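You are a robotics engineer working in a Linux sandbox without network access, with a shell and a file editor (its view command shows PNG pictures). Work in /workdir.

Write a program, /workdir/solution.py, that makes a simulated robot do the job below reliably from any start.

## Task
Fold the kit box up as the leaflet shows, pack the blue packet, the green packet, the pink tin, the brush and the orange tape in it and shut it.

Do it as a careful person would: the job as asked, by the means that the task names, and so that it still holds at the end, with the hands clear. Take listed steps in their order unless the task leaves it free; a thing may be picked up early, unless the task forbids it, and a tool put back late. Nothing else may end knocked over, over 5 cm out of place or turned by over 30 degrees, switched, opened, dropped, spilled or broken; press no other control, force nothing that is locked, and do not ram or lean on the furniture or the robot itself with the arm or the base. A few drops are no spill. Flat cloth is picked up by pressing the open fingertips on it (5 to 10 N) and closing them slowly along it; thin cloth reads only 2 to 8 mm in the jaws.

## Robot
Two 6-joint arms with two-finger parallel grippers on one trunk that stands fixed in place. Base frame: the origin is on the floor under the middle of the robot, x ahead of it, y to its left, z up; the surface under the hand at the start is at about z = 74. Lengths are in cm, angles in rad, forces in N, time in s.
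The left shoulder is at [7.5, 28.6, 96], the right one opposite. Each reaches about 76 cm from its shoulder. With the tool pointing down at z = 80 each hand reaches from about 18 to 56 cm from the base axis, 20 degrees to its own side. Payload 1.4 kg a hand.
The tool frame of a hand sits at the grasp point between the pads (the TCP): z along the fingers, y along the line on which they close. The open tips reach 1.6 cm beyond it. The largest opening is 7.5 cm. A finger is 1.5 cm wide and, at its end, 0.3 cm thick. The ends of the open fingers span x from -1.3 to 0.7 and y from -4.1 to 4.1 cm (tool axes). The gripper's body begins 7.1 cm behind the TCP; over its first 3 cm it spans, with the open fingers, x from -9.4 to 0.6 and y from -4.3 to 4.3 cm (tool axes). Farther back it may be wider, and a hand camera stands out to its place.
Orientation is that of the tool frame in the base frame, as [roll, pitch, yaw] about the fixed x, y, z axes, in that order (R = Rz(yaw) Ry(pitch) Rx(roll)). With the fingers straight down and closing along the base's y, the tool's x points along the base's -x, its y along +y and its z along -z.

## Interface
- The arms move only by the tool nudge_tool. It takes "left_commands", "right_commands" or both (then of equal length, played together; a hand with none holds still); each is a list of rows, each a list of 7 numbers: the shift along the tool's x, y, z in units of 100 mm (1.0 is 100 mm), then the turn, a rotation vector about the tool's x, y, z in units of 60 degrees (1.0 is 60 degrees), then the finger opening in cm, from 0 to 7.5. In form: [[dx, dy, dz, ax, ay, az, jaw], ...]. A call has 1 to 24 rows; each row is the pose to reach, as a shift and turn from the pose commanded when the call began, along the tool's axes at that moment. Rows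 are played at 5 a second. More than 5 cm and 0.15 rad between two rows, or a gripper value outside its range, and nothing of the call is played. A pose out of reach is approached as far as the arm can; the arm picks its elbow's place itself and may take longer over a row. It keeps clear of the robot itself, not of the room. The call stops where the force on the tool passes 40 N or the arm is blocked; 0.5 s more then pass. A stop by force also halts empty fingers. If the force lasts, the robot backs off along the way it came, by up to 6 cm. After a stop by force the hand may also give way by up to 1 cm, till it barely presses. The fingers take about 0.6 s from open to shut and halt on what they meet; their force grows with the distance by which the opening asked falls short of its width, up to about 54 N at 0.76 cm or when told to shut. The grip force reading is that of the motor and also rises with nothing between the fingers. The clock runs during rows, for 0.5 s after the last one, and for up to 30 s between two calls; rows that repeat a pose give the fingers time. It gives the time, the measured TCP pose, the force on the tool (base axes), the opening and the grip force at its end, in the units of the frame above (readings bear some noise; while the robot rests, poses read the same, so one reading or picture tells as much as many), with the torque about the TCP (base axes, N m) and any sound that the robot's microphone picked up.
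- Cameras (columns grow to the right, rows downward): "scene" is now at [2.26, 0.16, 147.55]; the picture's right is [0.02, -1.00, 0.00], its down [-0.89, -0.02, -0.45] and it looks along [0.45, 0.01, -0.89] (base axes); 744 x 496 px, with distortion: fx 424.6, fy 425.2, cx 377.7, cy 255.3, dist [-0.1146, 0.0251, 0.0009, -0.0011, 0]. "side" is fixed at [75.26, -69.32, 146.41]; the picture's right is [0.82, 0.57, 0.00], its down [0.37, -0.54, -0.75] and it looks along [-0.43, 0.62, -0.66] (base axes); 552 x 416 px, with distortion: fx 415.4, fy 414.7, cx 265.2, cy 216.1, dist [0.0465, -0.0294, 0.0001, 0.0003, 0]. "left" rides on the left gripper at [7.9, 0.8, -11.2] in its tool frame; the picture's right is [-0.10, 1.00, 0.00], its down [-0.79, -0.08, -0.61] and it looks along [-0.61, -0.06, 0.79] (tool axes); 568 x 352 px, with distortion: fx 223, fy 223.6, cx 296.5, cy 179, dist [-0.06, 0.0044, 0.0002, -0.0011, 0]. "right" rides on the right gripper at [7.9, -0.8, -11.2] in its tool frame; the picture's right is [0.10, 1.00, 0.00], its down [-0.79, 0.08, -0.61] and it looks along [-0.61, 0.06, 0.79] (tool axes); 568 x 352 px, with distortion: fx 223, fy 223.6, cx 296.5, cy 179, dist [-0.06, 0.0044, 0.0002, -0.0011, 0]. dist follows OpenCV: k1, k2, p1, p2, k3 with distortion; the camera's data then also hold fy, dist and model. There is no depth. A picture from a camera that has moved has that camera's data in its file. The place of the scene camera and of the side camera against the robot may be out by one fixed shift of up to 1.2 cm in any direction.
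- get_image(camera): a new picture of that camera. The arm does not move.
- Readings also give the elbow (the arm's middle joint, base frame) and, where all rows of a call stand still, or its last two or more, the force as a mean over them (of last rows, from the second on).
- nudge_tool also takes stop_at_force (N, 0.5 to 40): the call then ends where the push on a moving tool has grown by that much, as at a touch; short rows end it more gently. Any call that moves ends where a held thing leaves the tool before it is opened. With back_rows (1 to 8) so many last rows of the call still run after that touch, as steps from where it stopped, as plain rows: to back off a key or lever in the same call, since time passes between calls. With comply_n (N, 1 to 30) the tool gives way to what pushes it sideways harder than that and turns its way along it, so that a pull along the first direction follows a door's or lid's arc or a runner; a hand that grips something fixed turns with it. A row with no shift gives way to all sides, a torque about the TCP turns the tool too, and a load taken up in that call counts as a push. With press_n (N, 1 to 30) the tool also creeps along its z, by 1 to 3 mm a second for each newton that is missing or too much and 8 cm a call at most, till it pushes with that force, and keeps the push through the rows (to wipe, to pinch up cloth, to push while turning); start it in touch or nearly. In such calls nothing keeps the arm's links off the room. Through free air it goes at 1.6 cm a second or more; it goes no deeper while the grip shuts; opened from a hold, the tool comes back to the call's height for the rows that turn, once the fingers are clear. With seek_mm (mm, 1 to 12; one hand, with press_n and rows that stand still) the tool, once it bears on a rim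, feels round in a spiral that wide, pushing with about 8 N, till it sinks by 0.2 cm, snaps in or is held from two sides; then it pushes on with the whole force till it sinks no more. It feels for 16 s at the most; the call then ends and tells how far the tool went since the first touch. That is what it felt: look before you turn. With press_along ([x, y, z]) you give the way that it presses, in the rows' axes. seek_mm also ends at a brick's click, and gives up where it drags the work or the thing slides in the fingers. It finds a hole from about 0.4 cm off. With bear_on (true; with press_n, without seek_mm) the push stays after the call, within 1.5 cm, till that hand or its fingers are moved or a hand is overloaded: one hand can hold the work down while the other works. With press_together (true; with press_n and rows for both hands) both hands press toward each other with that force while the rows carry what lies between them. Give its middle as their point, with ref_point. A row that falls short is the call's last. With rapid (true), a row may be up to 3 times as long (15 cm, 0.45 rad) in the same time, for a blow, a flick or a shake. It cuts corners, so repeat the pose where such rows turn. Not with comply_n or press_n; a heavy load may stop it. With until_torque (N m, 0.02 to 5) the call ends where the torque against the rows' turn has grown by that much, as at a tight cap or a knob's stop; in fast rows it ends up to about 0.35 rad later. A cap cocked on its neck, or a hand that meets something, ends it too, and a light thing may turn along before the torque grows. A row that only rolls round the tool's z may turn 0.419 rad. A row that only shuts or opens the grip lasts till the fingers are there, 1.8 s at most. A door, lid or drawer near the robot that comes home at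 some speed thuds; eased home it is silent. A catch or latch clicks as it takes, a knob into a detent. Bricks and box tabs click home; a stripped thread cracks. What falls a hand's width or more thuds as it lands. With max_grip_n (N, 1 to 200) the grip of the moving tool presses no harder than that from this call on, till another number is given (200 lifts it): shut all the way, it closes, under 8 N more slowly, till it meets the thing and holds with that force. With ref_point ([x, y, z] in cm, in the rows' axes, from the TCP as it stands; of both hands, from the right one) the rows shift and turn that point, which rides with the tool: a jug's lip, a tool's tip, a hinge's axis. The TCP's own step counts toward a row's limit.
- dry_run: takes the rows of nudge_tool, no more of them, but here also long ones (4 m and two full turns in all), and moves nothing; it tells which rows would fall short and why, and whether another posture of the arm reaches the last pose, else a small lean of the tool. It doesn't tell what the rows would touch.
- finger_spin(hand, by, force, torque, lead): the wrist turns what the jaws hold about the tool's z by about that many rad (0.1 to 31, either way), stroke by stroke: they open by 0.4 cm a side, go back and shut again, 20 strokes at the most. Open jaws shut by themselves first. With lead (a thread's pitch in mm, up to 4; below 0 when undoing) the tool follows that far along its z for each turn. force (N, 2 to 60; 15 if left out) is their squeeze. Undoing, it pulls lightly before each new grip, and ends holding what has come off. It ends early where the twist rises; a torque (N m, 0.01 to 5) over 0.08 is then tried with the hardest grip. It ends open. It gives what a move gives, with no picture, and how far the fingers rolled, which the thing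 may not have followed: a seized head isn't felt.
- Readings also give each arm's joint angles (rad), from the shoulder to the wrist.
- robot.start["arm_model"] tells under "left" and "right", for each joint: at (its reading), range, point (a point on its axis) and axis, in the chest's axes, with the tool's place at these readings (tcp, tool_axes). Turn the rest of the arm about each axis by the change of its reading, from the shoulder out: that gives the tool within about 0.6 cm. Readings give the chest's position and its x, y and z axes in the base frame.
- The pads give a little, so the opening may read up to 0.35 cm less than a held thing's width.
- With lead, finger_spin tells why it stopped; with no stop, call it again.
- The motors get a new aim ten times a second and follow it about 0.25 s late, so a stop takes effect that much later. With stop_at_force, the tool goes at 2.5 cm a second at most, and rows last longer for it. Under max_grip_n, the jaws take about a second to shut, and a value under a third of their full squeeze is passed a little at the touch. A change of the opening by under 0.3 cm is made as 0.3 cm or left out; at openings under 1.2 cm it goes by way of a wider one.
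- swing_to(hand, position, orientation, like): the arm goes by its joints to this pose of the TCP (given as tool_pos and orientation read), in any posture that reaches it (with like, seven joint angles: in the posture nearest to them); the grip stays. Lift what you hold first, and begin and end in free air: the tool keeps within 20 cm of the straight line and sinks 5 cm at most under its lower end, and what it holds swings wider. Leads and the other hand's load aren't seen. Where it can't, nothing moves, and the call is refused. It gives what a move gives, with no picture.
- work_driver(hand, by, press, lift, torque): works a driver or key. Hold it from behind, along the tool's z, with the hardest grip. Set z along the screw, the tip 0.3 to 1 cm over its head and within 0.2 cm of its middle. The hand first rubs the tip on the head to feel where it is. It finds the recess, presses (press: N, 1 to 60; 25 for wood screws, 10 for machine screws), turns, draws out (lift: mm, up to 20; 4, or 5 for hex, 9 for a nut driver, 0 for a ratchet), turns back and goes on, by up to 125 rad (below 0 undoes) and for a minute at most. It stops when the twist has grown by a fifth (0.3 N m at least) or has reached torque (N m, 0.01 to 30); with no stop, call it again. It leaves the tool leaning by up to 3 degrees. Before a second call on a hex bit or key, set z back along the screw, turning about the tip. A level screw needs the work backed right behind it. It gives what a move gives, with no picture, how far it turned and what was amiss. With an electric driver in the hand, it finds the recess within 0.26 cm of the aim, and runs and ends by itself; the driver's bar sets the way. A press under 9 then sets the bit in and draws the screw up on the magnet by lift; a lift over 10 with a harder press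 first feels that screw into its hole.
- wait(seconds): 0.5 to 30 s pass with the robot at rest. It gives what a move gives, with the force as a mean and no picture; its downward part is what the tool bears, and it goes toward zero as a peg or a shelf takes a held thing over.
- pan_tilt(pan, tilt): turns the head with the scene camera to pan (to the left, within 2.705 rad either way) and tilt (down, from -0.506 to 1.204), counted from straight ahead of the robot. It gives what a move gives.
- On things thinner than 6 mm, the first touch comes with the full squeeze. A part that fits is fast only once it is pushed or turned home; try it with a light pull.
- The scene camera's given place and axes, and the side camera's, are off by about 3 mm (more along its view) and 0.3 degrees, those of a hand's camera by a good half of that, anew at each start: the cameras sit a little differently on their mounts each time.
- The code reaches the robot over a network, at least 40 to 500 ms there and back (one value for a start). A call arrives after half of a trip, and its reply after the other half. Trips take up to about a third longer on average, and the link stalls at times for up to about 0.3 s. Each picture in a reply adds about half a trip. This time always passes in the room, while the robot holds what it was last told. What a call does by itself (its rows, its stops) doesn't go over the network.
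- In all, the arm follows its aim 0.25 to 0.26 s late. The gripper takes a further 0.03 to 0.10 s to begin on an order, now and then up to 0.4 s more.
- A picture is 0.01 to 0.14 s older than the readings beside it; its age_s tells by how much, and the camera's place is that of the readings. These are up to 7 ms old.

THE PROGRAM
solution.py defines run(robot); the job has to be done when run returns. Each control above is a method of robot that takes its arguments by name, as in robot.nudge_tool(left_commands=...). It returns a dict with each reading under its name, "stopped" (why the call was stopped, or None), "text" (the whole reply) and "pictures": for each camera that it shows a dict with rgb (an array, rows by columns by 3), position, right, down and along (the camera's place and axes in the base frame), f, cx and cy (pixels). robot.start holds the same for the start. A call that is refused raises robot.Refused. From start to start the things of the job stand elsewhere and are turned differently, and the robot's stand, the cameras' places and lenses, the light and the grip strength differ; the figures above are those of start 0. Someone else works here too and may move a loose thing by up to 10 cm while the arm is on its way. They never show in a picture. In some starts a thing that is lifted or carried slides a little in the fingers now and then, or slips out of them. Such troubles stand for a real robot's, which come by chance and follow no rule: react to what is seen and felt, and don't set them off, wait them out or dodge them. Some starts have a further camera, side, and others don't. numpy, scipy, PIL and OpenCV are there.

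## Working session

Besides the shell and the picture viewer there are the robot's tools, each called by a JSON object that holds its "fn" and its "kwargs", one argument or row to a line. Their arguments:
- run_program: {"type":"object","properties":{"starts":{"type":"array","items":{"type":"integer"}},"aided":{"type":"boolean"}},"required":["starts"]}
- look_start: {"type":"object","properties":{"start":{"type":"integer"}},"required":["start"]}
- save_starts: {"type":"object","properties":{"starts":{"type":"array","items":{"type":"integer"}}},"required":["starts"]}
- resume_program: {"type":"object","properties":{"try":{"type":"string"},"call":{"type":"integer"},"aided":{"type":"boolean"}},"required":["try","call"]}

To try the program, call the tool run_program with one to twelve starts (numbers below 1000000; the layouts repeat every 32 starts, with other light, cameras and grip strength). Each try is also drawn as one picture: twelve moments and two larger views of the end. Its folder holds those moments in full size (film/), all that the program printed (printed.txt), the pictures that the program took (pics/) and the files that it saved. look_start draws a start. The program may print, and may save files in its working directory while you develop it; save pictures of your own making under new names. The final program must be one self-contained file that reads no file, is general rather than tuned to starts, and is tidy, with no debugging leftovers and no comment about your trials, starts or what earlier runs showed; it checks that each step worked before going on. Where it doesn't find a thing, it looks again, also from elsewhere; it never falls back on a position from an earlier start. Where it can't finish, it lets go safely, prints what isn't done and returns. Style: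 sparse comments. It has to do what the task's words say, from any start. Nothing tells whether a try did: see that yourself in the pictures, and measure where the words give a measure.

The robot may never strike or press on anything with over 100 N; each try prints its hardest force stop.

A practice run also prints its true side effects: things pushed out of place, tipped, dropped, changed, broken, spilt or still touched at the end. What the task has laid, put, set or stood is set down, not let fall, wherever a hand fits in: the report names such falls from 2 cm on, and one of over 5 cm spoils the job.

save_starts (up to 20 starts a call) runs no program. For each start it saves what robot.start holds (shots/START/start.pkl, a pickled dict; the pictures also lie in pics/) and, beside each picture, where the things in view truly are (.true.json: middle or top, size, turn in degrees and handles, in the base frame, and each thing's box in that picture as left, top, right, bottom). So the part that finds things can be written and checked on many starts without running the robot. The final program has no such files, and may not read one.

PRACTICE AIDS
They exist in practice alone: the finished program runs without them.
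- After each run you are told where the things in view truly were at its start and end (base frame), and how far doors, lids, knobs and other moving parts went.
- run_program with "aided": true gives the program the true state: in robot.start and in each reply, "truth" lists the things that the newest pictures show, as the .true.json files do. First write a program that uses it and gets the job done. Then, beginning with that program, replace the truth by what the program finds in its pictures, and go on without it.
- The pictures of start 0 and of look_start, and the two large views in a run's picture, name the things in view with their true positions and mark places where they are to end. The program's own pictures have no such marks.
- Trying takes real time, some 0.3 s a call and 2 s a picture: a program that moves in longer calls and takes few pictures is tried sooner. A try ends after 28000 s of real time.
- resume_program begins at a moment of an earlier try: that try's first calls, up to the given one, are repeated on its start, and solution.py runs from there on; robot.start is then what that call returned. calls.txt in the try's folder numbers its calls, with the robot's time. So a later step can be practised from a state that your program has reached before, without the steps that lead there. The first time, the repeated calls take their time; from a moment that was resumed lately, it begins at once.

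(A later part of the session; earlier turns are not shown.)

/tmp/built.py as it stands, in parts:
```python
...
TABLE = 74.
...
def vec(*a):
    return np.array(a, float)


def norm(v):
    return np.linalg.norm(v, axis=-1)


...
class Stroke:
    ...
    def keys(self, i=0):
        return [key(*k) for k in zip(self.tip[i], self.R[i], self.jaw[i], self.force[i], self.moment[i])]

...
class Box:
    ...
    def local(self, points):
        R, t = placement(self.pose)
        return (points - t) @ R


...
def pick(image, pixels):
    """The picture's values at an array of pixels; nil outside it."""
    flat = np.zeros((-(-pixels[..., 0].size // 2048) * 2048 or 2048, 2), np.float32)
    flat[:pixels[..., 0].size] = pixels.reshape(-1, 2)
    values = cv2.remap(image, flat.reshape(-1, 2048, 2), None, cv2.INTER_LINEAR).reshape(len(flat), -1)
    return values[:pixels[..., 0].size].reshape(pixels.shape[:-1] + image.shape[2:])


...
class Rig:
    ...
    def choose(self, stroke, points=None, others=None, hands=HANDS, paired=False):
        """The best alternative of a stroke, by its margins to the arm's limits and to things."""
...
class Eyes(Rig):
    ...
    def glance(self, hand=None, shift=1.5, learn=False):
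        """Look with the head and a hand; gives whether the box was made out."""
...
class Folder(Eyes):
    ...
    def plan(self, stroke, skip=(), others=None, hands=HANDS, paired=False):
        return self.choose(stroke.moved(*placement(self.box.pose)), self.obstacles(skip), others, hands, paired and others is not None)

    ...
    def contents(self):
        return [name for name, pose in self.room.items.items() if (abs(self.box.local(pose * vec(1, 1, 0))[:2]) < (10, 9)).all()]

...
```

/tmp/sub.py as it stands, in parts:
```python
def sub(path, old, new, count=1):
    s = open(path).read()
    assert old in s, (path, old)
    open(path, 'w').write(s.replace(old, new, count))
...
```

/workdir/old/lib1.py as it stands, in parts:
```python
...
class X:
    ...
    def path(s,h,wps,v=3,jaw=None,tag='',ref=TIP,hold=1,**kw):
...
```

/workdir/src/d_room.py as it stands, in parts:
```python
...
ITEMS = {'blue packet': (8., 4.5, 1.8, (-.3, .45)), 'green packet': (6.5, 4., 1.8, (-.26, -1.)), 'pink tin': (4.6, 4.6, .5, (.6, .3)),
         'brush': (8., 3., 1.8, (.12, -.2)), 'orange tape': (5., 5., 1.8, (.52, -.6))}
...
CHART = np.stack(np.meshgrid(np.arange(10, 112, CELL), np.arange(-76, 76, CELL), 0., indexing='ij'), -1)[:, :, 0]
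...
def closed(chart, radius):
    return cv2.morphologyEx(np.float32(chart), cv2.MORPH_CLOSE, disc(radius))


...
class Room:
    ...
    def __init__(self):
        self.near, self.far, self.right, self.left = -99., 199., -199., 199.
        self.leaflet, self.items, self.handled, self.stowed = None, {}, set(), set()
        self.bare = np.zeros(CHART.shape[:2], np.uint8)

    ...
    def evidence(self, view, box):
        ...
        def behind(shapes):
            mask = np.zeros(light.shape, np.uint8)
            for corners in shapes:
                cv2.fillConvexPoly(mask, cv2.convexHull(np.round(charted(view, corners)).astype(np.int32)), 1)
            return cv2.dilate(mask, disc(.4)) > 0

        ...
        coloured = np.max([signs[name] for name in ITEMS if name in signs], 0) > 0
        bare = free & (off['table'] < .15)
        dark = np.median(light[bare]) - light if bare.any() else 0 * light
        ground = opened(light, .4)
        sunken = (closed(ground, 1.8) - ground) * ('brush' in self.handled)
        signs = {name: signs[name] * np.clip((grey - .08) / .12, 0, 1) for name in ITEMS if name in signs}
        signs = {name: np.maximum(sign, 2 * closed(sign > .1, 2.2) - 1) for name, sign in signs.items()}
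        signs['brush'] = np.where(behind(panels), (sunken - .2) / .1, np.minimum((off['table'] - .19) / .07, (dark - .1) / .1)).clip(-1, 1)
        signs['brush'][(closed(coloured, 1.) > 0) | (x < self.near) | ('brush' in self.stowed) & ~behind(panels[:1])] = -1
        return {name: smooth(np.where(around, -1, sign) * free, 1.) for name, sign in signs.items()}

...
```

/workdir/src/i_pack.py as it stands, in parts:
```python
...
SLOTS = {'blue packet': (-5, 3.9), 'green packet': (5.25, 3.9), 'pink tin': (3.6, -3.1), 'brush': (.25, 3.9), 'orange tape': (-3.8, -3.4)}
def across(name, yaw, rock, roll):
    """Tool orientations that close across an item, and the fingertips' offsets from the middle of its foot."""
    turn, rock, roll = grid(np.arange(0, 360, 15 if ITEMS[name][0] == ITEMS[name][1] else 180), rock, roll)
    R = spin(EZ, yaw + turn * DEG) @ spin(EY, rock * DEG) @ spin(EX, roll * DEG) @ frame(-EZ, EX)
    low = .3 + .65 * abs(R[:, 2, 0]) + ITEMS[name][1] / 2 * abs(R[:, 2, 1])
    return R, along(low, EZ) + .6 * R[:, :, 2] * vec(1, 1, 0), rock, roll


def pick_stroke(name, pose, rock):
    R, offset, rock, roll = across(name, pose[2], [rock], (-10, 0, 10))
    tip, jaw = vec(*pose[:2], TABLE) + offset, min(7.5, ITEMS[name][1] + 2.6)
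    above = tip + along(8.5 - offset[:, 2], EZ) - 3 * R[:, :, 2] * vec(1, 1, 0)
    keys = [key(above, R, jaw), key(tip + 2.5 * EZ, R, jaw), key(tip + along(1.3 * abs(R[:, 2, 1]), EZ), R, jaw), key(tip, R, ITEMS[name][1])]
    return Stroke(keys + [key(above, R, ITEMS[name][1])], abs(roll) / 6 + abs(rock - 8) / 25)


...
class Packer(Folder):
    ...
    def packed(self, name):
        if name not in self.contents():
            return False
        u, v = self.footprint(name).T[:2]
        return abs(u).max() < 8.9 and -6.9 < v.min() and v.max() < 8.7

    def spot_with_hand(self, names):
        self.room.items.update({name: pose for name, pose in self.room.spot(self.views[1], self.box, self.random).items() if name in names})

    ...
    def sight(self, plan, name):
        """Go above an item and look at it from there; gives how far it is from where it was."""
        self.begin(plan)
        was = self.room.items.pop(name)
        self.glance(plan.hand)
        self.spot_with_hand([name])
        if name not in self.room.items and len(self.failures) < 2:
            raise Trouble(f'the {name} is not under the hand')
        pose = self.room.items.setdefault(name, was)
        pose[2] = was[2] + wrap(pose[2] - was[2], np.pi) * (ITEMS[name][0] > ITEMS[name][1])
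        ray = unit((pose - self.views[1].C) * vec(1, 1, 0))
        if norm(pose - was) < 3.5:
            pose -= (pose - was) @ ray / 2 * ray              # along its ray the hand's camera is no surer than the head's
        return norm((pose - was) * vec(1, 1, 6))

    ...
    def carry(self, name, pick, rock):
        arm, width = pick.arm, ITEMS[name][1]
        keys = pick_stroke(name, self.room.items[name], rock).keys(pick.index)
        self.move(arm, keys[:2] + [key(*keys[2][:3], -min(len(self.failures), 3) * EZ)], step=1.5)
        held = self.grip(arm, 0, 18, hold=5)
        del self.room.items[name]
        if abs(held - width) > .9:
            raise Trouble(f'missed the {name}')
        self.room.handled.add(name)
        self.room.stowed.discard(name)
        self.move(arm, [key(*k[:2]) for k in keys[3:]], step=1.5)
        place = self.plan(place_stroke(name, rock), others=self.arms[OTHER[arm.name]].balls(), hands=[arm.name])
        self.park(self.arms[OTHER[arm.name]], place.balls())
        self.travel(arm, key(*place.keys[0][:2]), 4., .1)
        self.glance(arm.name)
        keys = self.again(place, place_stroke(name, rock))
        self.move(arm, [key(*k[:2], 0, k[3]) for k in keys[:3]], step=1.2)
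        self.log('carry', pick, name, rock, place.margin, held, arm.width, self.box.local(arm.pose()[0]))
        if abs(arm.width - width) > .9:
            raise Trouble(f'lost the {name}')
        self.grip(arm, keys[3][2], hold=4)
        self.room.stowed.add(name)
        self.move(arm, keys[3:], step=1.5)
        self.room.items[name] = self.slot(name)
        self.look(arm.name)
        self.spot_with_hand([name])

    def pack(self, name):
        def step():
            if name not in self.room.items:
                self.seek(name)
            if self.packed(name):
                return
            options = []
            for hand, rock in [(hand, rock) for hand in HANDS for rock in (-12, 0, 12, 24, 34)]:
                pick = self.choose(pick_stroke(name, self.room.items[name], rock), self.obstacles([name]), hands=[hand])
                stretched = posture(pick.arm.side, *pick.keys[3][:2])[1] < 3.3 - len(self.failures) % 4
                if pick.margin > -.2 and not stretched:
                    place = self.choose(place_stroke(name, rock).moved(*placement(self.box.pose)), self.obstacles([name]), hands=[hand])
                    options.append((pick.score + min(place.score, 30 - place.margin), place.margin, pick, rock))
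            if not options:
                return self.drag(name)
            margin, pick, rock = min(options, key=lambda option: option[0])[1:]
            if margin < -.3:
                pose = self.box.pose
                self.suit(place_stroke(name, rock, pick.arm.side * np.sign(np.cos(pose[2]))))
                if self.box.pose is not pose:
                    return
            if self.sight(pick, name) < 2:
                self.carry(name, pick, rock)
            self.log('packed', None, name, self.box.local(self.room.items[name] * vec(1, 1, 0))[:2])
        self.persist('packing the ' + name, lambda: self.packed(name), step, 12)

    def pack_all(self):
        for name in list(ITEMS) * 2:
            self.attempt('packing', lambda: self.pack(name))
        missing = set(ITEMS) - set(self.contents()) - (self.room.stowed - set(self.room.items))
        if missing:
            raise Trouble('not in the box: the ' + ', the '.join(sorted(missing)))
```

View /workdir/v/a.png

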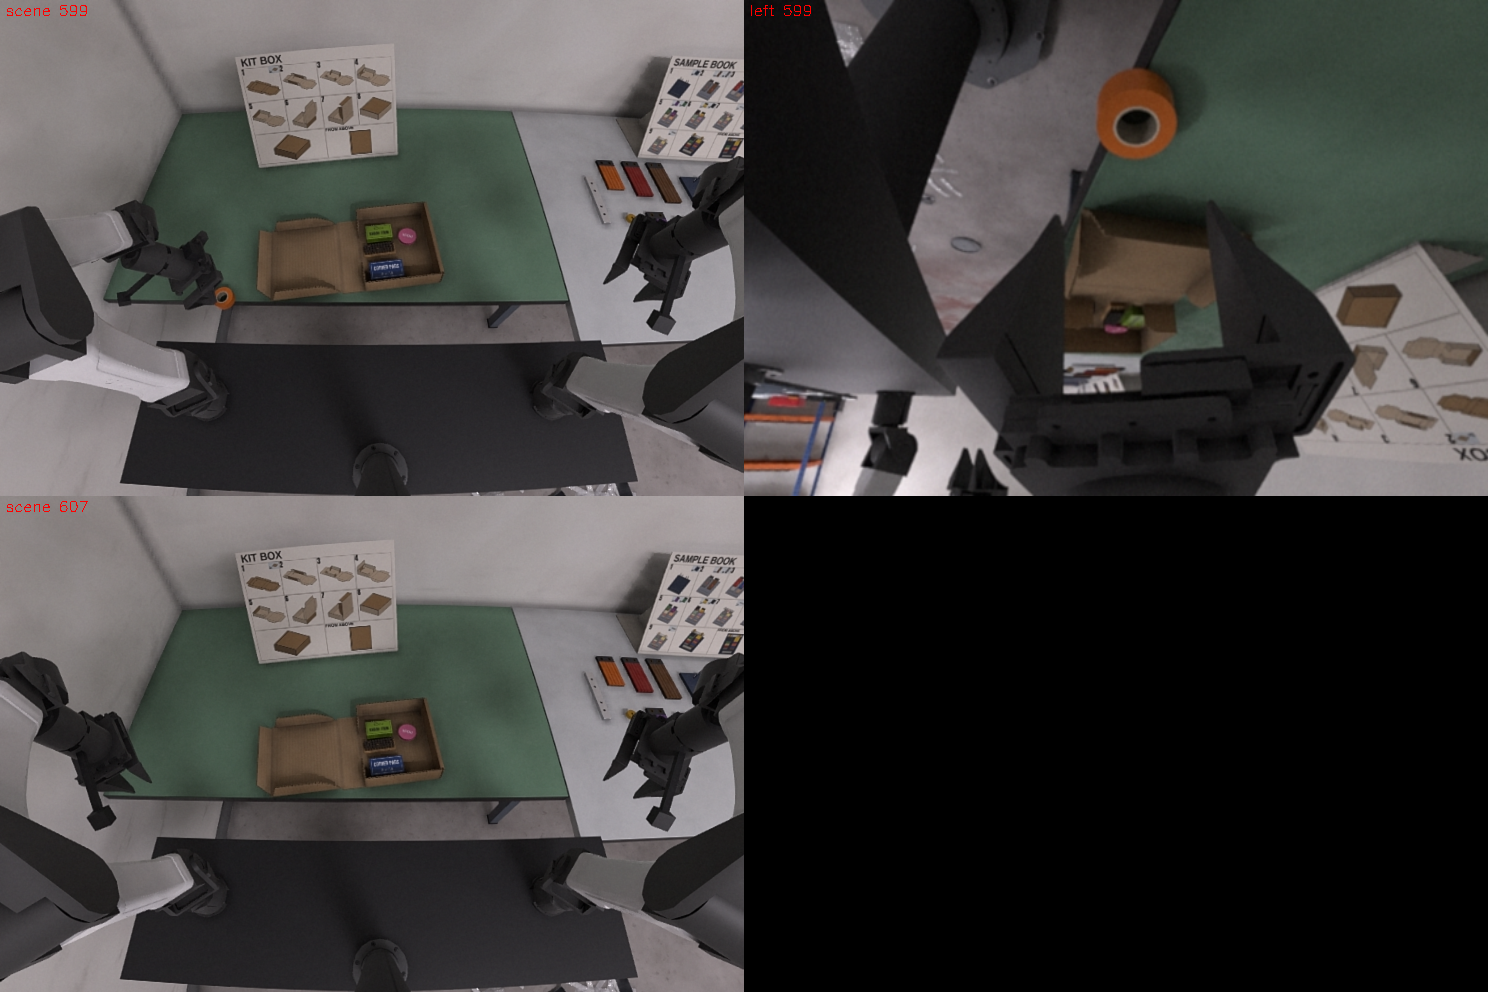

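```bash
cd /workdir; sed -n 1,215p src/h_fold.py
```

```text
# ---------------------------------------------------------------- folding

SIDES, WINGS, EARS = ['side+', 'side-'], ['wing+', 'wing-'], ['back ear+', 'back ear-', 'front ear+', 'front ear-']


class Folder(Eyes):
    """Folds the blank up into an open box."""

    def plan(self, stroke, skip=(), others=None, hands=HANDS, paired=False):
        return self.choose(stroke.moved(*placement(self.box.pose)), self.obstacles(skip), others, hands, paired and others is not None)

    def approach(self, make, skip=(), plan=None, others=None, hands=HANDS):
        """Go to a stroke's first waypoint and look from there; gives its waypoints as the box then lies."""
        for attempt in range(3):
            plan = plan or self.plan(make(), skip, others, hands)
            if plan.margin < -.6:
                raise Cramped('no posture for the stroke')
            self.begin(plan)
            before = self.box.rims(), self.box.pose.copy()
            self.look(plan.hand)
            if norm(self.box.world(self.box.rims()) - self.box.world(*before)).max() < 1.5:
                return plan, self.again(plan, make())
            plan = None
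        raise Trouble('the box keeps moving')

    def again(self, plan, stroke):
        return stroke.moved(*placement(self.box.pose)).keys(plan.index)

    def ease(self, strokes, poses):
        """For each pose of the box: the margin that the best alternative of the hardest stroke has."""
        R, t = spin(EZ, poses[:, 2])[:, None, None], np.c_[poses[:, :2], np.full(len(poses), TABLE)][:, None, None]
        worst = np.full(len(poses), 9.)
        for s in strokes:
            tip, tool, force, best = turned(R, s.tip) + t, R @ s.R, turned(R, s.force), np.full(len(poses), -9.)
            jaw = np.broadcast_to(s.jaw, tip.shape[:-1])
            for side in {1, -1} - {-np.sign(s.end[0] * np.cos(self.box.pose[2]))}:
                q, spare, forearm = posture(side, tip, tool)
                *aim, twist = strained(tip, tool, force)
                margin = np.minimum.reduce([spare - 1, posture(side, *aim)[1] - 1, (.24 - twist) * 40]).min(2)
                margin = np.minimum(margin, np.minimum(2 * floor_gap(tip, tool, jaw).min(2) + 1, (1.3 - abs(np.diff(q, axis=2)).max((2, 3))) * 6))
                margin = np.minimum(margin, self.room.footing(tip, tool, jaw, force))
                k = margin > -3
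                balls = covering(tip[k], tool[k], jaw[k], forearm[k])
                margin[k] = np.minimum(margin[k], np.minimum(2 * plate_gap(balls) - .8, self.room.gap(balls)).min(1, initial=9))
                best = np.maximum(best, margin.max(1))
            worst = np.minimum(worst, best)
        return worst

    def contents(self):
        return [name for name, pose in self.room.items.items() if (abs(self.box.local(pose * vec(1, 1, 0))[:2]) < (10, 9)).all()]

    def precarious(self):
        """Whether the box is about to go over the table's edge, or to push an item over it."""
        room, box, contents = self.room, self.box, self.contents()
        return min(room.poise(box.world(box.rims()), box.pose, contents), room.berth(box, box.pose, contents + room.inland(6))) < -1.5

    def handles(self):
        return [n for n in ('side+', 'side-', 'front') if self.box.angle[n] > 55 and (n != 'front' or self.clicked)]

    def places(self):
        """Where the box may be slid to, how far that is and what it costs. At need it may nudge items that lie well inside the table."""
        room, box, contents = self.room, self.box, self.contents()
        steps = np.array(grid(np.arange(-12, 13, 2), np.arange(-9, 10, 3), np.arange(-32, 33, 8) * DEG if self.handles() else [0])).T
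        poses, rims, way = box.pose + steps, box.rims(), norm(steps * vec(1, 1, 20))
        poise, spare = np.array([(room.poise(points, pose, contents), room.fit(points)) for pose in poses for points in [box.world(rims, pose)]]).T
        path = np.array([poses - back * steps for back in (0, .33, .67)])
        strict, loose = room.berth(box, path, contents + room.inland(10)), room.berth(box, path, contents)
        spare, passing, here = np.minimum(spare, strict[0]), strict.min(0), way.argmin()
        nudge = np.maximum(min(0., loose[0, here]) - np.minimum(loose[0], loose.min(0) + .5), 0)
        allowed = (poise >= 0) & (spare >= min(0., spare[here])) & (passing >= min(0., passing[here]) - .5) & (nudge < 7.5) | (way == 0)
        astray = np.hypot(poses[:, 1] + 2 * np.cos(poses[:, 2]), 20 * wrap(poses[:, 2], np.pi))
        cost = way / 16 + astray / 20 + .5 * np.exp(-np.minimum.reduce([spare, poise + 1, loose[0].clip(-1)])) + (nudge > 0) * (3 + nudge / 2)
        keep = np.argsort(way + 8 * (nudge > 0) + 1e3 * ~allowed)[:min(360, allowed.sum())]
        return poses[keep], way[keep], cost[keep]

    def suit(self, *strokes):
        """Slide the box to where the strokes can be played, unless they can where it is."""
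        for attempt in range(3):
            cramped, self.cramped = self.cramped, False
            here = -9. if cramped else self.ease(strokes, self.box.pose[None])[0]
            if here > .6 - .3 * attempt:
                return
            poses, way, cost = self.places()
            ease = self.ease(strokes, poses)
            cost = (cost + np.exp(1.5 - ease)) * np.where(way < 3, 1 + 99 * cramped, 1 + cramped * self.random.random(len(way)))
            if ease[cost.argmin()] < here + .3:
                return
            self.release()
            self.slide(poses[cost.argmin()])

    def slide(self, goal):
        R1, t1 = placement(goal)

        def stroke():
            R0, t0 = placement(self.box.pose)
            if self.handles():
                tip, R, rock = (np.concatenate(a) for a in zip(*[handle_keys(self.box, n) for n in self.handles()]))
                jaw, shut, cost, press, drag = 4., 0., abs(rock) / 30, 0 * EZ, 0 * EZ
            else:
                tools = leanings(20, 20, 8)
                u, v, j = grid((-4, 0, 4), (2, 7), range(len(tools)))
                tip, R = np.c_[u, v, 0 * u + CARD], tools[j.astype(int)]
                jaw = shut = 6.
                cost, press = 30 * abs(R[:, 2, 1]) + abs(u) / 4 + abs(v - 7) / 5, -6 * EZ
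                drag = 3.3 * R0.T @ unit(t1 - t0 + 1e-6)
            end, Q = (tip @ R1.T + t1 - t0) @ R0, R0.T @ R1 @ R
            return Stroke([key(tip + 6 * EZ, R, jaw), key(tip, R, jaw), key(tip, R, shut, press + drag), key(end, Q, shut, press + drag),
                           key(end, Q, shut, press), key(end, Q, jaw), key(end + 6 * EZ, Q, jaw)], cost)

        plan, keys = self.approach(stroke, skip=['side+', 'side-', 'front ear+', 'front ear-'] + family('front') if self.handles() else NAMES)
        self.move(plan.arm, keys[:2])
        if self.handles() and self.grip(plan.arm, 0, 14, hold=4) < .08:
            raise Trouble('missed the wall')
        self.move(plan.arm, keys[2:3], step=1.5)
        bias = self.settle(plan.arm, keys[3], np.zeros(3), vec(3, 3, 0))
        self.move(plan.arm, [key(keys[4][0] + bias / 3, *keys[4][1:])] + keys[5:], step=1.5)
        old, riding = Box(self.box.pose), {name: self.room.items.pop(name) for name in self.contents()}
        self.box.pose = np.array(goal)
        self.look(plan.hand, 4)
        for name, pose in riding.items():
            self.room.items.setdefault(name, vec(*self.box.world(old.local(pose * vec(1, 1, 0)))[:2], pose[2] + self.box.pose[2] - old.pose[2]))
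        self.log('slide', plan, old.pose, goal)

    def pinch(self, name):
        self.release()
        plan, keys = self.approach(lambda: pinch_stroke(self.box, name), family(name))
        arm, out, before = plan.arm, placement(self.box.pose)[0] @ PANELS[name].out, free_edge(self.box, name)[1]
        self.move(arm, keys[:2])
        self.move(arm, keys[2:6], step=1., max_grip_n=21)
        self.grip(arm, keys[6][2], 21, hold=3)
        self.move(arm, keys[6:], step=.4)
        (tip, R), jaw = arm.planned(), min(7.5, arm.width + 2.2)
        self.grip(arm, min(7.5, arm.width + .8), hold=1)
        self.move(arm, [key(tip + .3 * out, R, arm.jaw, -3 * EZ), key(tip + .9 * out + .5 * EZ, R, jaw)])
        self.move(arm, [key(tip + 2.5 * EZ + out, R, 7.5), key(keys[0][0] + EZ, keys[0][1], 7.5)])
        bent = 'top' if name == 'inner' else name
        self.expect(name, self.box.angle[name] + 1, 4)
        self.expect(bent, self.box.angle[bent] + 11, 9)
        self.look(plan.hand)
        self.log('pinch', plan, name, plan.stroke.top)
        if free_edge(self.box, name)[1] < before + 4:
            self.failures.append(plan)

    def capture(self, arm, keys):
        self.move(arm, keys[:2], step=1.5)
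        rise = self.touch(arm, *keys[2][:3]) if keys[2][3].any() else 0.
        self.move(arm, [key(tip + rise * EZ, *rest) for tip, *rest in keys[3:5]], step=.5)
        self.log('rise', None, rise, arm.pose()[0] - arm.planned()[0], arm.felt())
        self.grip(arm, 0)
        self.move(arm, keys[5:6], step=1.)
        if arm.width < .08:
            raise Trouble('the panel is not between the fingers')

    def roll(self, name, plan):
        plan, keys = self.approach(lambda: roll_stroke(self.box, name), family(name), plan)
        self.capture(plan.arm, keys)
        self.move(plan.arm, keys[6:9], step=1.5)
        self.move(plan.arm, keys[9:])
        self.expect(name, max(self.box.angle[name], sprung(plan.stroke.top[0])))
        self.look(plan.hand)
        self.log('roll', plan, name, plan.stroke.top)

    def flatten(self, name, deep, lead):
        self.suit(flatten_stroke(self.box, name, True))
        plan, keys = self.held(lambda: flatten_stroke(self.box, name, False, deep, lead), family(name), 16, PANELS[name].crease * EY)
        before = self.box.angle[name]
        self.move(plan.arm, keys[:2])
        self.move(plan.arm, keys[2:10], step=1.)
        self.move(plan.arm, keys[10:])
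        for each in family(name):
            self.expect(each, *((89, 5) if each == name else (-20, 20)))
        self.look(plan.hand)
        if self.box.angle[name] < min(before + 3, 82):
            self.failures.append(plan)
            self.release()
        self.log('flatten', plan, name)

    def recover(self):
        for attempt in range(3):
            for arm in sorted(self.arms.values(), key=lambda arm: arm.jaw + arm.width, reverse=True):
                self.withdraw(arm)
            try:
                return self.review()
            except self.troubles as trouble:
                print(f'standing back: {trouble}')

    def attempt(self, what, step, names=()):
        """Take a step; if it goes wrong, let go and look again. The named creases are then in doubt, a single one till the next stroke."""
        try:
            step()
            self.unsure = set()
        except self.troubles as trouble:
            print(f'{what}: {trouble}')
            self.failures += [self.last] * bool(self.last)
            self.doubt.update(dict.fromkeys(names, WIDE))
            self.unsure = set(names) if len(names) == 1 else set()
            self.recover()
            self.cramped = isinstance(trouble, Cramped)
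            self.log('review', None)

    def persist(self, what, done, step, tries, names=()):
        """Repeat a step until it shows as done."""
        self.failures, patience = [], 3
        for again in range(tries):
            if done():
                break
            if len(self.failures) >= patience:
                self.cramped, patience = True, patience + 3
            self.cramped |= self.precarious()
            self.attempt(what, step, names)
        self.unsure = set()
        if not done():
            raise Trouble(what + ' is not done')
```

```bash
cd /workdir; sed -n '/^def lid_end/,$p' src/g_strokes.py; cat src/d_box.py
```

```text
def lid_end(box):
    return lid_point(box.angle['back'], box.angle['back'] + box.angle['lid'], 17.35)


def scoop(lean, turn=0.):
    """The tool leans back from the lid, with the fingers' straight edge toward it."""
    return spin(EX, -lean * DEG) @ spin(EZ, turn * DEG) @ frame(-EZ, -EY)


def lift_stroke(box):
    """Take a wing lightly, so that it can turn between the pads, and lift the lid with it."""
    side, reach, first, last, top = grid((1, -1), (7.5, 9.5), (-15, 0), (0, 10, 20, 30), (66, 76, 86))
    back, slope = box.angle['back'], box.angle['back'] + box.angle['lid']
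    tilt = side * (np.where(side > 0, box.angle['wing+'], box.angle['wing-']) - 90)

    def at(share, load=0., jaw=0., away=0.):
        angle = slope + (top - slope) * share
        R = spin(EX, (first + (last - first) * share) * DEG) @ frame(-EZ, EY)
        tip = lid_point(back + .9 * (angle - slope), angle, reach, 2.2, 9.7 * side - 2.2 * np.sin(tilt * DEG))
        return key(tip - away * R[:, :, 2], R, jaw, load * (lid_point(0, angle, .8, 1) - lid_point(0, angle, 0)))

    keys = [at(0, 0, 4., 5), at(0, 0, 4.), at(0)] + [at(k, 2 + 1.5 * k) for k in (.2, .4, .6, .8, 1)]
    keys += [at(.7, 1), at(.4), at(.4, 0, 3.), at(.4, 0, 3., 6)]
    return Stroke(keys, (86 - top) / 8 + np.exp((top - last - 62) / 4) + abs(first) / 30, 1, top=top)


def push_stroke(box):
    """The shut fingers reach under the lid's end and push it over, till it is two thirds shut."""
    t, first_lean, last_turn, last_lean = grid((-5, 0, 5), (25, 32, 40), (-80, -55, -30, 0, 30, 55, 80), (15, 25, 35))
    first = vec(box.angle['back'], box.angle['lid'])
    upright = vec(118, 0) + max(29, first[1]) * vec(-1, 1)
    depth = np.clip((lid_end(box)[2] - 1.8) / np.cos(first_lean * DEG), 1.5, 3.5)

    def at(back, lid, push=0., down=0., gap=0., lift=0.):
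        slope = back + lid
        share = np.clip((slope - 45) / 100, 0, 1)
        lean = first_lean + (last_lean - first_lean) * share
        deep = depth + (5.5 - depth) * min(1., 1.5 * share) + max(0., slope - 118) / 10
        R = scoop(lean, last_turn * share)
        under = lid_point(back, slope, 17.35, -.15, t) + along(deep, R[:, :, 2])
        corner = np.where((slope < 90 - lean)[:, None], under, lid_point(back, slope, 17.35 - deep, -.15, t))
        tip = corner - along(.65 * np.clip(4 * R[:, :, 0] @ heading(slope + 90), -1, 1), R[:, :, 0])
        inward = -heading(slope) * np.clip((115 - slope) / 30, 0, 3) * (push > 0)
        return key(tip + gap * EY + lift * EZ, R, 0., push * heading(slope + 90) + inward - down * EZ)

    keys = [at(*first, gap=5, lift=6), at(*first, gap=5), at(*first, .1)]
    keys += [at(*(first + (upright - first) * k), 1.5 + k) for k in (.2, .4, .6, .8, 1)] + [at(*upright, 2.4)]
    keys += [at(89, 46, 2.5, .5), at(89, 58, 2.5, 1), at(89, 58, gap=5, lift=4)]
    return Stroke(keys, abs(t) / 20 + abs(last_turn) / 120 + (40 - first_lean) / 15 + (35 - last_lean) / 60, 1)


def clasp_stroke():
    """In step with the push: hold the front wall, then lean out of the flap's way, still backing the wall, and leave."""
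    t, flip, rock = grid((-5, 0, 5), (1, -1), np.arange(-20, 21, 10))
    R = rolled(PANELS['front'], 0 * t, rock, flip)
    tip = vec(0, -8.8, 2.8) + along(t, EX)
    keys = [key(tip + 6 * EZ, R, 3.), key(tip, R, 3.), key(tip, R)] + [key(tip, R, 0, -12 * EZ, -50 * EX)] * 5
    lean = spin(EX, 30 * DEG)
    tip, R = vec(0, -9.1, 3.3) + along(t, EX) + 1.05 * lean @ EY, lean @ R
    keys += [key(tip, R, 2.1)] * 2 + [key(tip + 4 * lean @ EZ - EY, R, 2.1), key(tip + 5 * EZ - 7 * EY, R, 2.1)]
    return Stroke(keys, abs(t) / 15 + abs(rock) / 20, -1)


def cap_stroke(start, flap):
    """The open fingers straddle the lid's end: one bends the flap in behind the front wall, the other presses the lid home."""
    t, flip, rock, jaw = grid((-5, 0, 5), (1, -1), np.arange(-24, 25, 8), (4.4, 5.))
    rest, reach, taken = min(flap, 90.), 3.15, max(64., start + 2)

    def astride(touch, end, lean, force, lift):
        middle = touch + along(end * jaw / 2, heading(lean)) + along(.65 * abs(np.sin(rock * DEG)) + lift, EZ)
        return key(middle + along(t, EX), rolled(PANELS['front'], -lean, rock, flip), jaw, force, cross(touch - middle, force))

    def bending(lid, flap, down=2., lift=0.):
        slope, normal = 88 + lid, heading(178 + lid + flap)
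        lean = np.arcsin(reach * np.sin(flap * DEG) / jaw) / DEG + slope - 180
        touch = lid_point(88, slope, 17.35) + reach * heading(slope + flap) - CARD / 2 * normal
        return astride(touch, 1, lean, (flap - rest) * .45 / reach * normal - down * EZ, lift)

    def pressing(lid, lean, down, lift=0.):
        return astride(lid_point(88, 88 + lid, 14, -CARD / 2), -1, lean + 0 * t, -down * EZ, lift)

    keys = [bending(start, rest, 0, 5), bending(start, rest, 0, 2), bending(taken, rest)]
    keys += [bending(taken + (70 - taken) * k, rest + (108 - rest) * k, 1.) for k in (1 / 3, 2 / 3, 1)] + [bending(76, 106), bending(81, 101)]
    keys += [pressing(86, 12, 6), pressing(92, -5, 16), pressing(92, -5, 0), pressing(92, -5, 0, 7)]
    return Stroke(keys, abs(t) / 15 + abs(rock) / 20, -1)


def prop_stroke():
    """The shut fingers stand on the table against the back wall."""
    t, flip, rock, lean = grid((-4, 0, 4), (1, -1), np.arange(-24, 25, 8), (12, 19))
    R = rolled(PANELS['front'], lean, rock, flip)
    tip = along(t, EX) + 9.7 * EY + along(.65 * abs(np.sin(rock * DEG)), EZ)
    keys = [key(tip + vec(0, 4, 9), R), key(tip + vec(0, 2.5, 1), R), key(tip + .7 * EZ, R), key(tip, R, 0, -18 * EZ)]
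    return Stroke(keys + [key(tip, R), key(tip + vec(0, 3, 8), R)], abs(t) / 15 + abs(rock) / 20, 1)

# ---------------------------------------------------------------- the box

# Box frame: u across, v from the front wall toward the lid, z up from the table.
CARD = .3


def sprung(angle):
    """Where a crease comes to rest after it was folded so far."""
    return .6 * (angle - 20)


def both_sides(half):
    return half + [(-u, v) for u, v in half[::-1]]


def panel_table():
    """name: parent, middle of the crease, outward direction, outline; all as the blank lies flat."""
    table = {
        'base': (None, (0, 0), (0, 1), both_sides([(10.15, -9.15), (10.15, 9.15)])),
        'front': ('base', (0, -9.15), (0, -1), both_sides([(10.2, -14.2), (10.2, -9.15)])),
        'top': ('front', (0, -14.2), (0, -1), both_sides([(9.85, -14.9), (9.85, -14.2)])),
        'inner': ('top', (0, -14.9), (0, -1), both_sides([(9.55, -19.82), (9.85, -14.9)])),
        'back': ('base', (0, 9.15), (0, 1), both_sides([(10.2, 9.15), (10.2, 14.2)])),
        'lid': ('back', (0, 14.2), (0, 1), both_sides([(9.7, 14.2), (9.7, 31.55)])),
        'flap': ('lid', (0, 31.55), (0, 1), both_sides([(9.4, 31.55), (8.15, 35.92)]))}
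    ear = [(10.5, 8.8), (15.05, 8.8), (15.05, 12.8), (13.9, 14.7), (10.5, 14.7)]
    wing = [(9.7, 15.), (11.6, 16.05), (13.1, 18.), (14.05, 19.6), (14.05, 29.5), (9.7, 31.05)]
    for s, tag in ((1, '+'), (-1, '-')):
        def mirrored(points, t=1):
            return [(s * u, t * v) for u, v in points][::s * t]
        table['side' + tag] = 'base', (10.15 * s, 0), (s, 0), mirrored([(10.15, -8.8), (15.2, -8.8), (15.2, 8.8), (10.15, 8.8)])
        table['front ear' + tag] = 'side' + tag, (12.8 * s, -8.8), (0, -1), mirrored(ear, -1)
        table['back ear' + tag] = 'side' + tag, (12.8 * s, 8.8), (0, 1), mirrored(ear)
        table['wing' + tag] = 'lid', (9.7 * s, 24.5), (s, 0), mirrored(wing)
    return table


class Panel:
    def __init__(self, parent, crease, out, outline):
        self.parent, self.crease, self.out = parent, vec(*crease, CARD / 2), vec(*out, 0)
        self.axis = cross(self.out, EZ)
        self.corners = np.array([(u, v, CARD / 2) for u, v in outline])
        self.length = ((self.corners - self.crease) @ self.out).max()
        self.rim = np.vstack([np.linspace(a, b, int(norm(b - a) / 1.2) + 1, endpoint=False)
                              for a, b in zip(self.corners, np.roll(self.corners, -1, 0))])


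PANELS = {name: Panel(*row) for name, row in panel_table().items()}


def panel_frames(angle):
    """For each panel the motion (R, t) that takes it from lying flat to its place in the box frame."""
    frames = {'base': (np.eye(3), np.zeros(3))}
    for name, panel in PANELS.items():
        if panel.parent:
            Q, (R, t) = rotv(along(angle[name] * DEG, panel.axis)), frames[panel.parent]
            frames[name] = R @ Q, t + turned(R, panel.crease - Q @ panel.crease)
    return frames


def placement(pose):
    return rotv(EZ * pose[2]), vec(pose[0], pose[1], TABLE)


def family(name):
    return [name] + [n for child, panel in PANELS.items() if panel.parent == name for n in family(child)]


class Box:
    def __init__(self, pose):
        self.pose = np.array(pose, float)
        self.angle = dict.fromkeys(PANELS, 0.)

    def angles(self):
        return np.array([list(self.angle.values())])

    def rims(self, skip=()):
        """Points on the panels' outlines, in the box frame."""
        return np.vstack([PANELS[n].rim[:0 if n in skip else None] @ R.T + t for n, (R, t) in panel_frames(self.angle).items()])

    def raised(self, skip=()):
        points = self.rims(skip)
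        return points[points[:, 2] > 1.2]

    def world(self, points, pose=None):
        R, t = placement(self.pose if pose is None else pose)
        return points @ R.T + t

    def local(self, points):
        R, t = placement(self.pose)
        return (points - t) @ R
```

```bash
cd /workdir; cp -r src /tmp/src_137; python3 - <<'E'
import sys; sys.path.append('/tmp')
from sub import *
I='/workdir/src/i_pack.py'; R='/workdir/src/d_room.py'
sub(I,'''def pick_stroke(name, pose, rock):
    R, offset, rock, roll = across(name, pose[2], [rock], (-10, 0, 10))
    tip, jaw = vec(*pose[:2], TABLE) + offset, min(7.5, ITEMS[name][1] + 2.6)
''','''def pick_stroke(name, room, rock):
    """At the table's edge the fingers close along it, so that neither can push the item over."""
    pose = room.items[name]
    R, offset, rock, roll = across(name, pose[2], [rock], (-10, 0, 10))
    brink = np.clip(room.near + 3 - pose[0], 0, 1)
    tip, jaw = vec(pose[0] - .4 * brink, pose[1], TABLE) + offset, min(7.5, ITEMS[name][1] + 2.6)
''')
sub(I,"abs(roll) / 6 + abs(rock - 8) / 25)","abs(roll) / 6 + abs(rock - 8) / 25 + 30 * brink * abs(R[:, 0, 1]))")
sub(I,"keys = pick_stroke(name, self.room.items[name], rock).keys(pick.index)","keys = pick_stroke(name, self.room, rock).keys(pick.index)")
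sub(I,"self.choose(pick_stroke(name, self.room.items[name], rock)","self.choose(pick_stroke(name, self.room, rock)")
sub(I,'''        was = self.room.items.pop(name)
        self.glance(plan.hand)
        self.spot_with_hand([name])
        if name not in self.room.items and len(self.failures) < 2:''','''        crowded, was = name in self.contents(), self.room.items.pop(name)
        self.glance(plan.hand)
        self.spot_with_hand([name])
        if name not in self.room.items and (crowded or len(self.failures) < 2):''')
sub(I,"self.room.stowed.discard(name)","self.room.stowed.pop(name, None)")
sub(I,"self.room.stowed.add(name)","self.room.stowed[name] = vec(*SLOTS[name], 0)")
sub(I,"lambda: self.packed(name), step, 12)","lambda: self.packed(name), step, 8)")
sub(I,"list(ITEMS) * 2","list(ITEMS) * 3")
sub(I,"(self.room.stowed - set(self.room.items))","(set(self.room.stowed) - set(self.room.items))")
sub(R,"None, {}, set(), set()","None, {}, set(), {}")
sub(R,'''        signs['brush'][(closed(coloured, 1.) > 0) | (x < self.near) | ('brush' in self.stowed) & ~behind(panels[:1])] = -1
''','''        signs['brush'][(closed(coloured, 1.) > 0) | (x < self.near)] = -1
        if 'brush' in self.stowed:
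            signs['brush'][~behind(panels[:1]) | (norm((box.local(CHART) - self.stowed['brush'])[..., :2]) > 7)] = -1
''')
E
grep -n "stowed" src/*.py /tmp/full.py data.py | cut -c1-170; /tmp/lg.sh 137_start103 200 | sed -n '/checkpoint pack/,$p' | head -40
```

```text
src/d_room.py:50:        self.leaflet, self.items, self.handled, self.stowed = None, {}, set(), {}
src/d_room.py:108:        if 'brush' in self.stowed:
src/d_room.py:109:            signs['brush'][~behind(panels[:1]) | (norm((box.local(CHART) - self.stowed['brush'])[..., :2]) > 7)] = -1
src/i_pack.py:77:        if name in self.room.stowed:
src/i_pack.py:133:        self.room.stowed.pop(name, None)
src/i_pack.py:145:        self.room.stowed[name] = vec(*SLOTS[name], 0)
src/i_pack.py:180:        missing = set(ITEMS) - set(self.contents()) - (set(self.room.stowed) - set(self.room.items))
checkpoint pack call 670
686 1630s lifted l m0.9 | [48 -2 5.] [-0.1 0.5 0.3] bac 13~14 lid 12/10 w- 91/90
699 1663s over l m5.9 | [48 -2 6.] [-0.2 0.9 0.8] sh0.72 bac 92/91 lid 54/56
705 1677s took r m0.6 | [48 -2 5.] [-0.1 1.1 0.3] lid 63/64 be+ 88/90
710 1690s cap l m3.3 3 [1.6 0 1 ] [-6.4 11.2] [-6.4 11.4] | [48 -1 5.] [-0.2 1.4 0.3] bac 92/85 lid 63/70 fla 56/77
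714 1696s cap l m3.3 4 [1.6 -1.3 0.9] [-5.7 10.4] [-5.8 10.4] | [48 -1 5.] [-0.3 1.4 0.3] fla 56/97
718 1702s cap l m3.3 5 [0.7 -3 -1 ] [-4.5 9.8] [-5.1 9.5] | [48 -1 5.] [-0.3 1.4 0.3] fla 56/121
719 1703s cap l m3.3 6 [0.7 -3 -1 ] [-5.4 8.2] [-5.5 8 ] | [48 -1 5.] [-0.2 1.4 0.3] bac 92/89
723 1709s cap l m3.3 7 [2 -2.8 -0.5] [-6 6.6] [-6 6.8] | [48 -1 5.] [0.3 1.9 2.3] lid 63/82 fla 56/118
729 1727s shut None | [48 -13 2.] [-0 0.4 0.1] sh0.66 bac 82/50 lid 105/56 fla 32/70 be+ 88/87
739 stroke home 3.7 f89 t87.2 s179.2
759 1795s over l m3.1 | [49 -17 -3.] [0.4 3.1 1.9] sh0.68 bac 87~61 lid 38/61 fla 69/69 w+ 91/91
shutting the lid: the lid has fallen back
768 1818s review None | [49 -16 -6.] [0.2 3.8 0.4] sh0.70 bac 90/53 lid 24/58 fla 88/69 be+ 88~94 be- 88~94
781 stroke home 3.7 f90 t85.3 s179.2
793 1884s slide r m-0.0 [48.6 -16 -0.1] [46.8 -7.1 -0.1] | [48 -7 -4.] [0.1 4.2 -0.2] sh0.65 bac 92/47 lid 10/54 fla 98/68 be- 88/90
 not seen 797 0.54
shutting the lid: the box is not seen where it should be
802 1906s review None | [49 -6 -4.] [0.2 4.5 -0.3] sh0.64 
813 stroke home 3.7 f89 t86.2 s179.2
831 1972s over l m3.3 | [49 -13 -1.] [0.1 0.6 0.7] bac 62/65 lid 62/59 fla 64/68 be+ 88~86 be- 88/101
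shutting the lid: the lid has fallen back
840 1994s review None | [49 -14 0.] [0 0.5 1.1] bac 48~53 be+ 88~96 be- 88/90
848 stroke home 3.7 f89 t87.8 s179.2
858 2045s slide r m0.4 [48.5 -13.6 0 ] [46.6 -7.7 0.1] | [47 -8 7.] [-0.1 0.6 1.3] sh0.80 
 not seen 876 0.58
shutting the lid: the box is not seen where it should be
885 2104s review None | [48 -11 6.] [-0.4 3.6 0.7] sh0.66 bac 87~53 lid 27/58 fla 86/67 w+ 91/87 w- 91/87
 not seen 888 0.57
shutting the lid: the box is not seen where it should be
893 2125s review None | [48 -11 6.] [-0.4 3.8 0.6] sh0.61 bac 87~50 lid 19/54 fla 91/63
901 stroke home 3.7 f90 t85.2 s179.1
 not seen 904 0.46
shutting the lid: the box is not seen where it should be
 not seen 909 0.58
912 2174s review None | [48 -13 6.] [-0.3 2.6 0.7] sh0.62 bac 70/48 lid 36/52 fla 110/64 be+ 88/86
Traceback (most recent call last):
 File "solution.py", line 2411, in run
 try: f()
 ~^^
```

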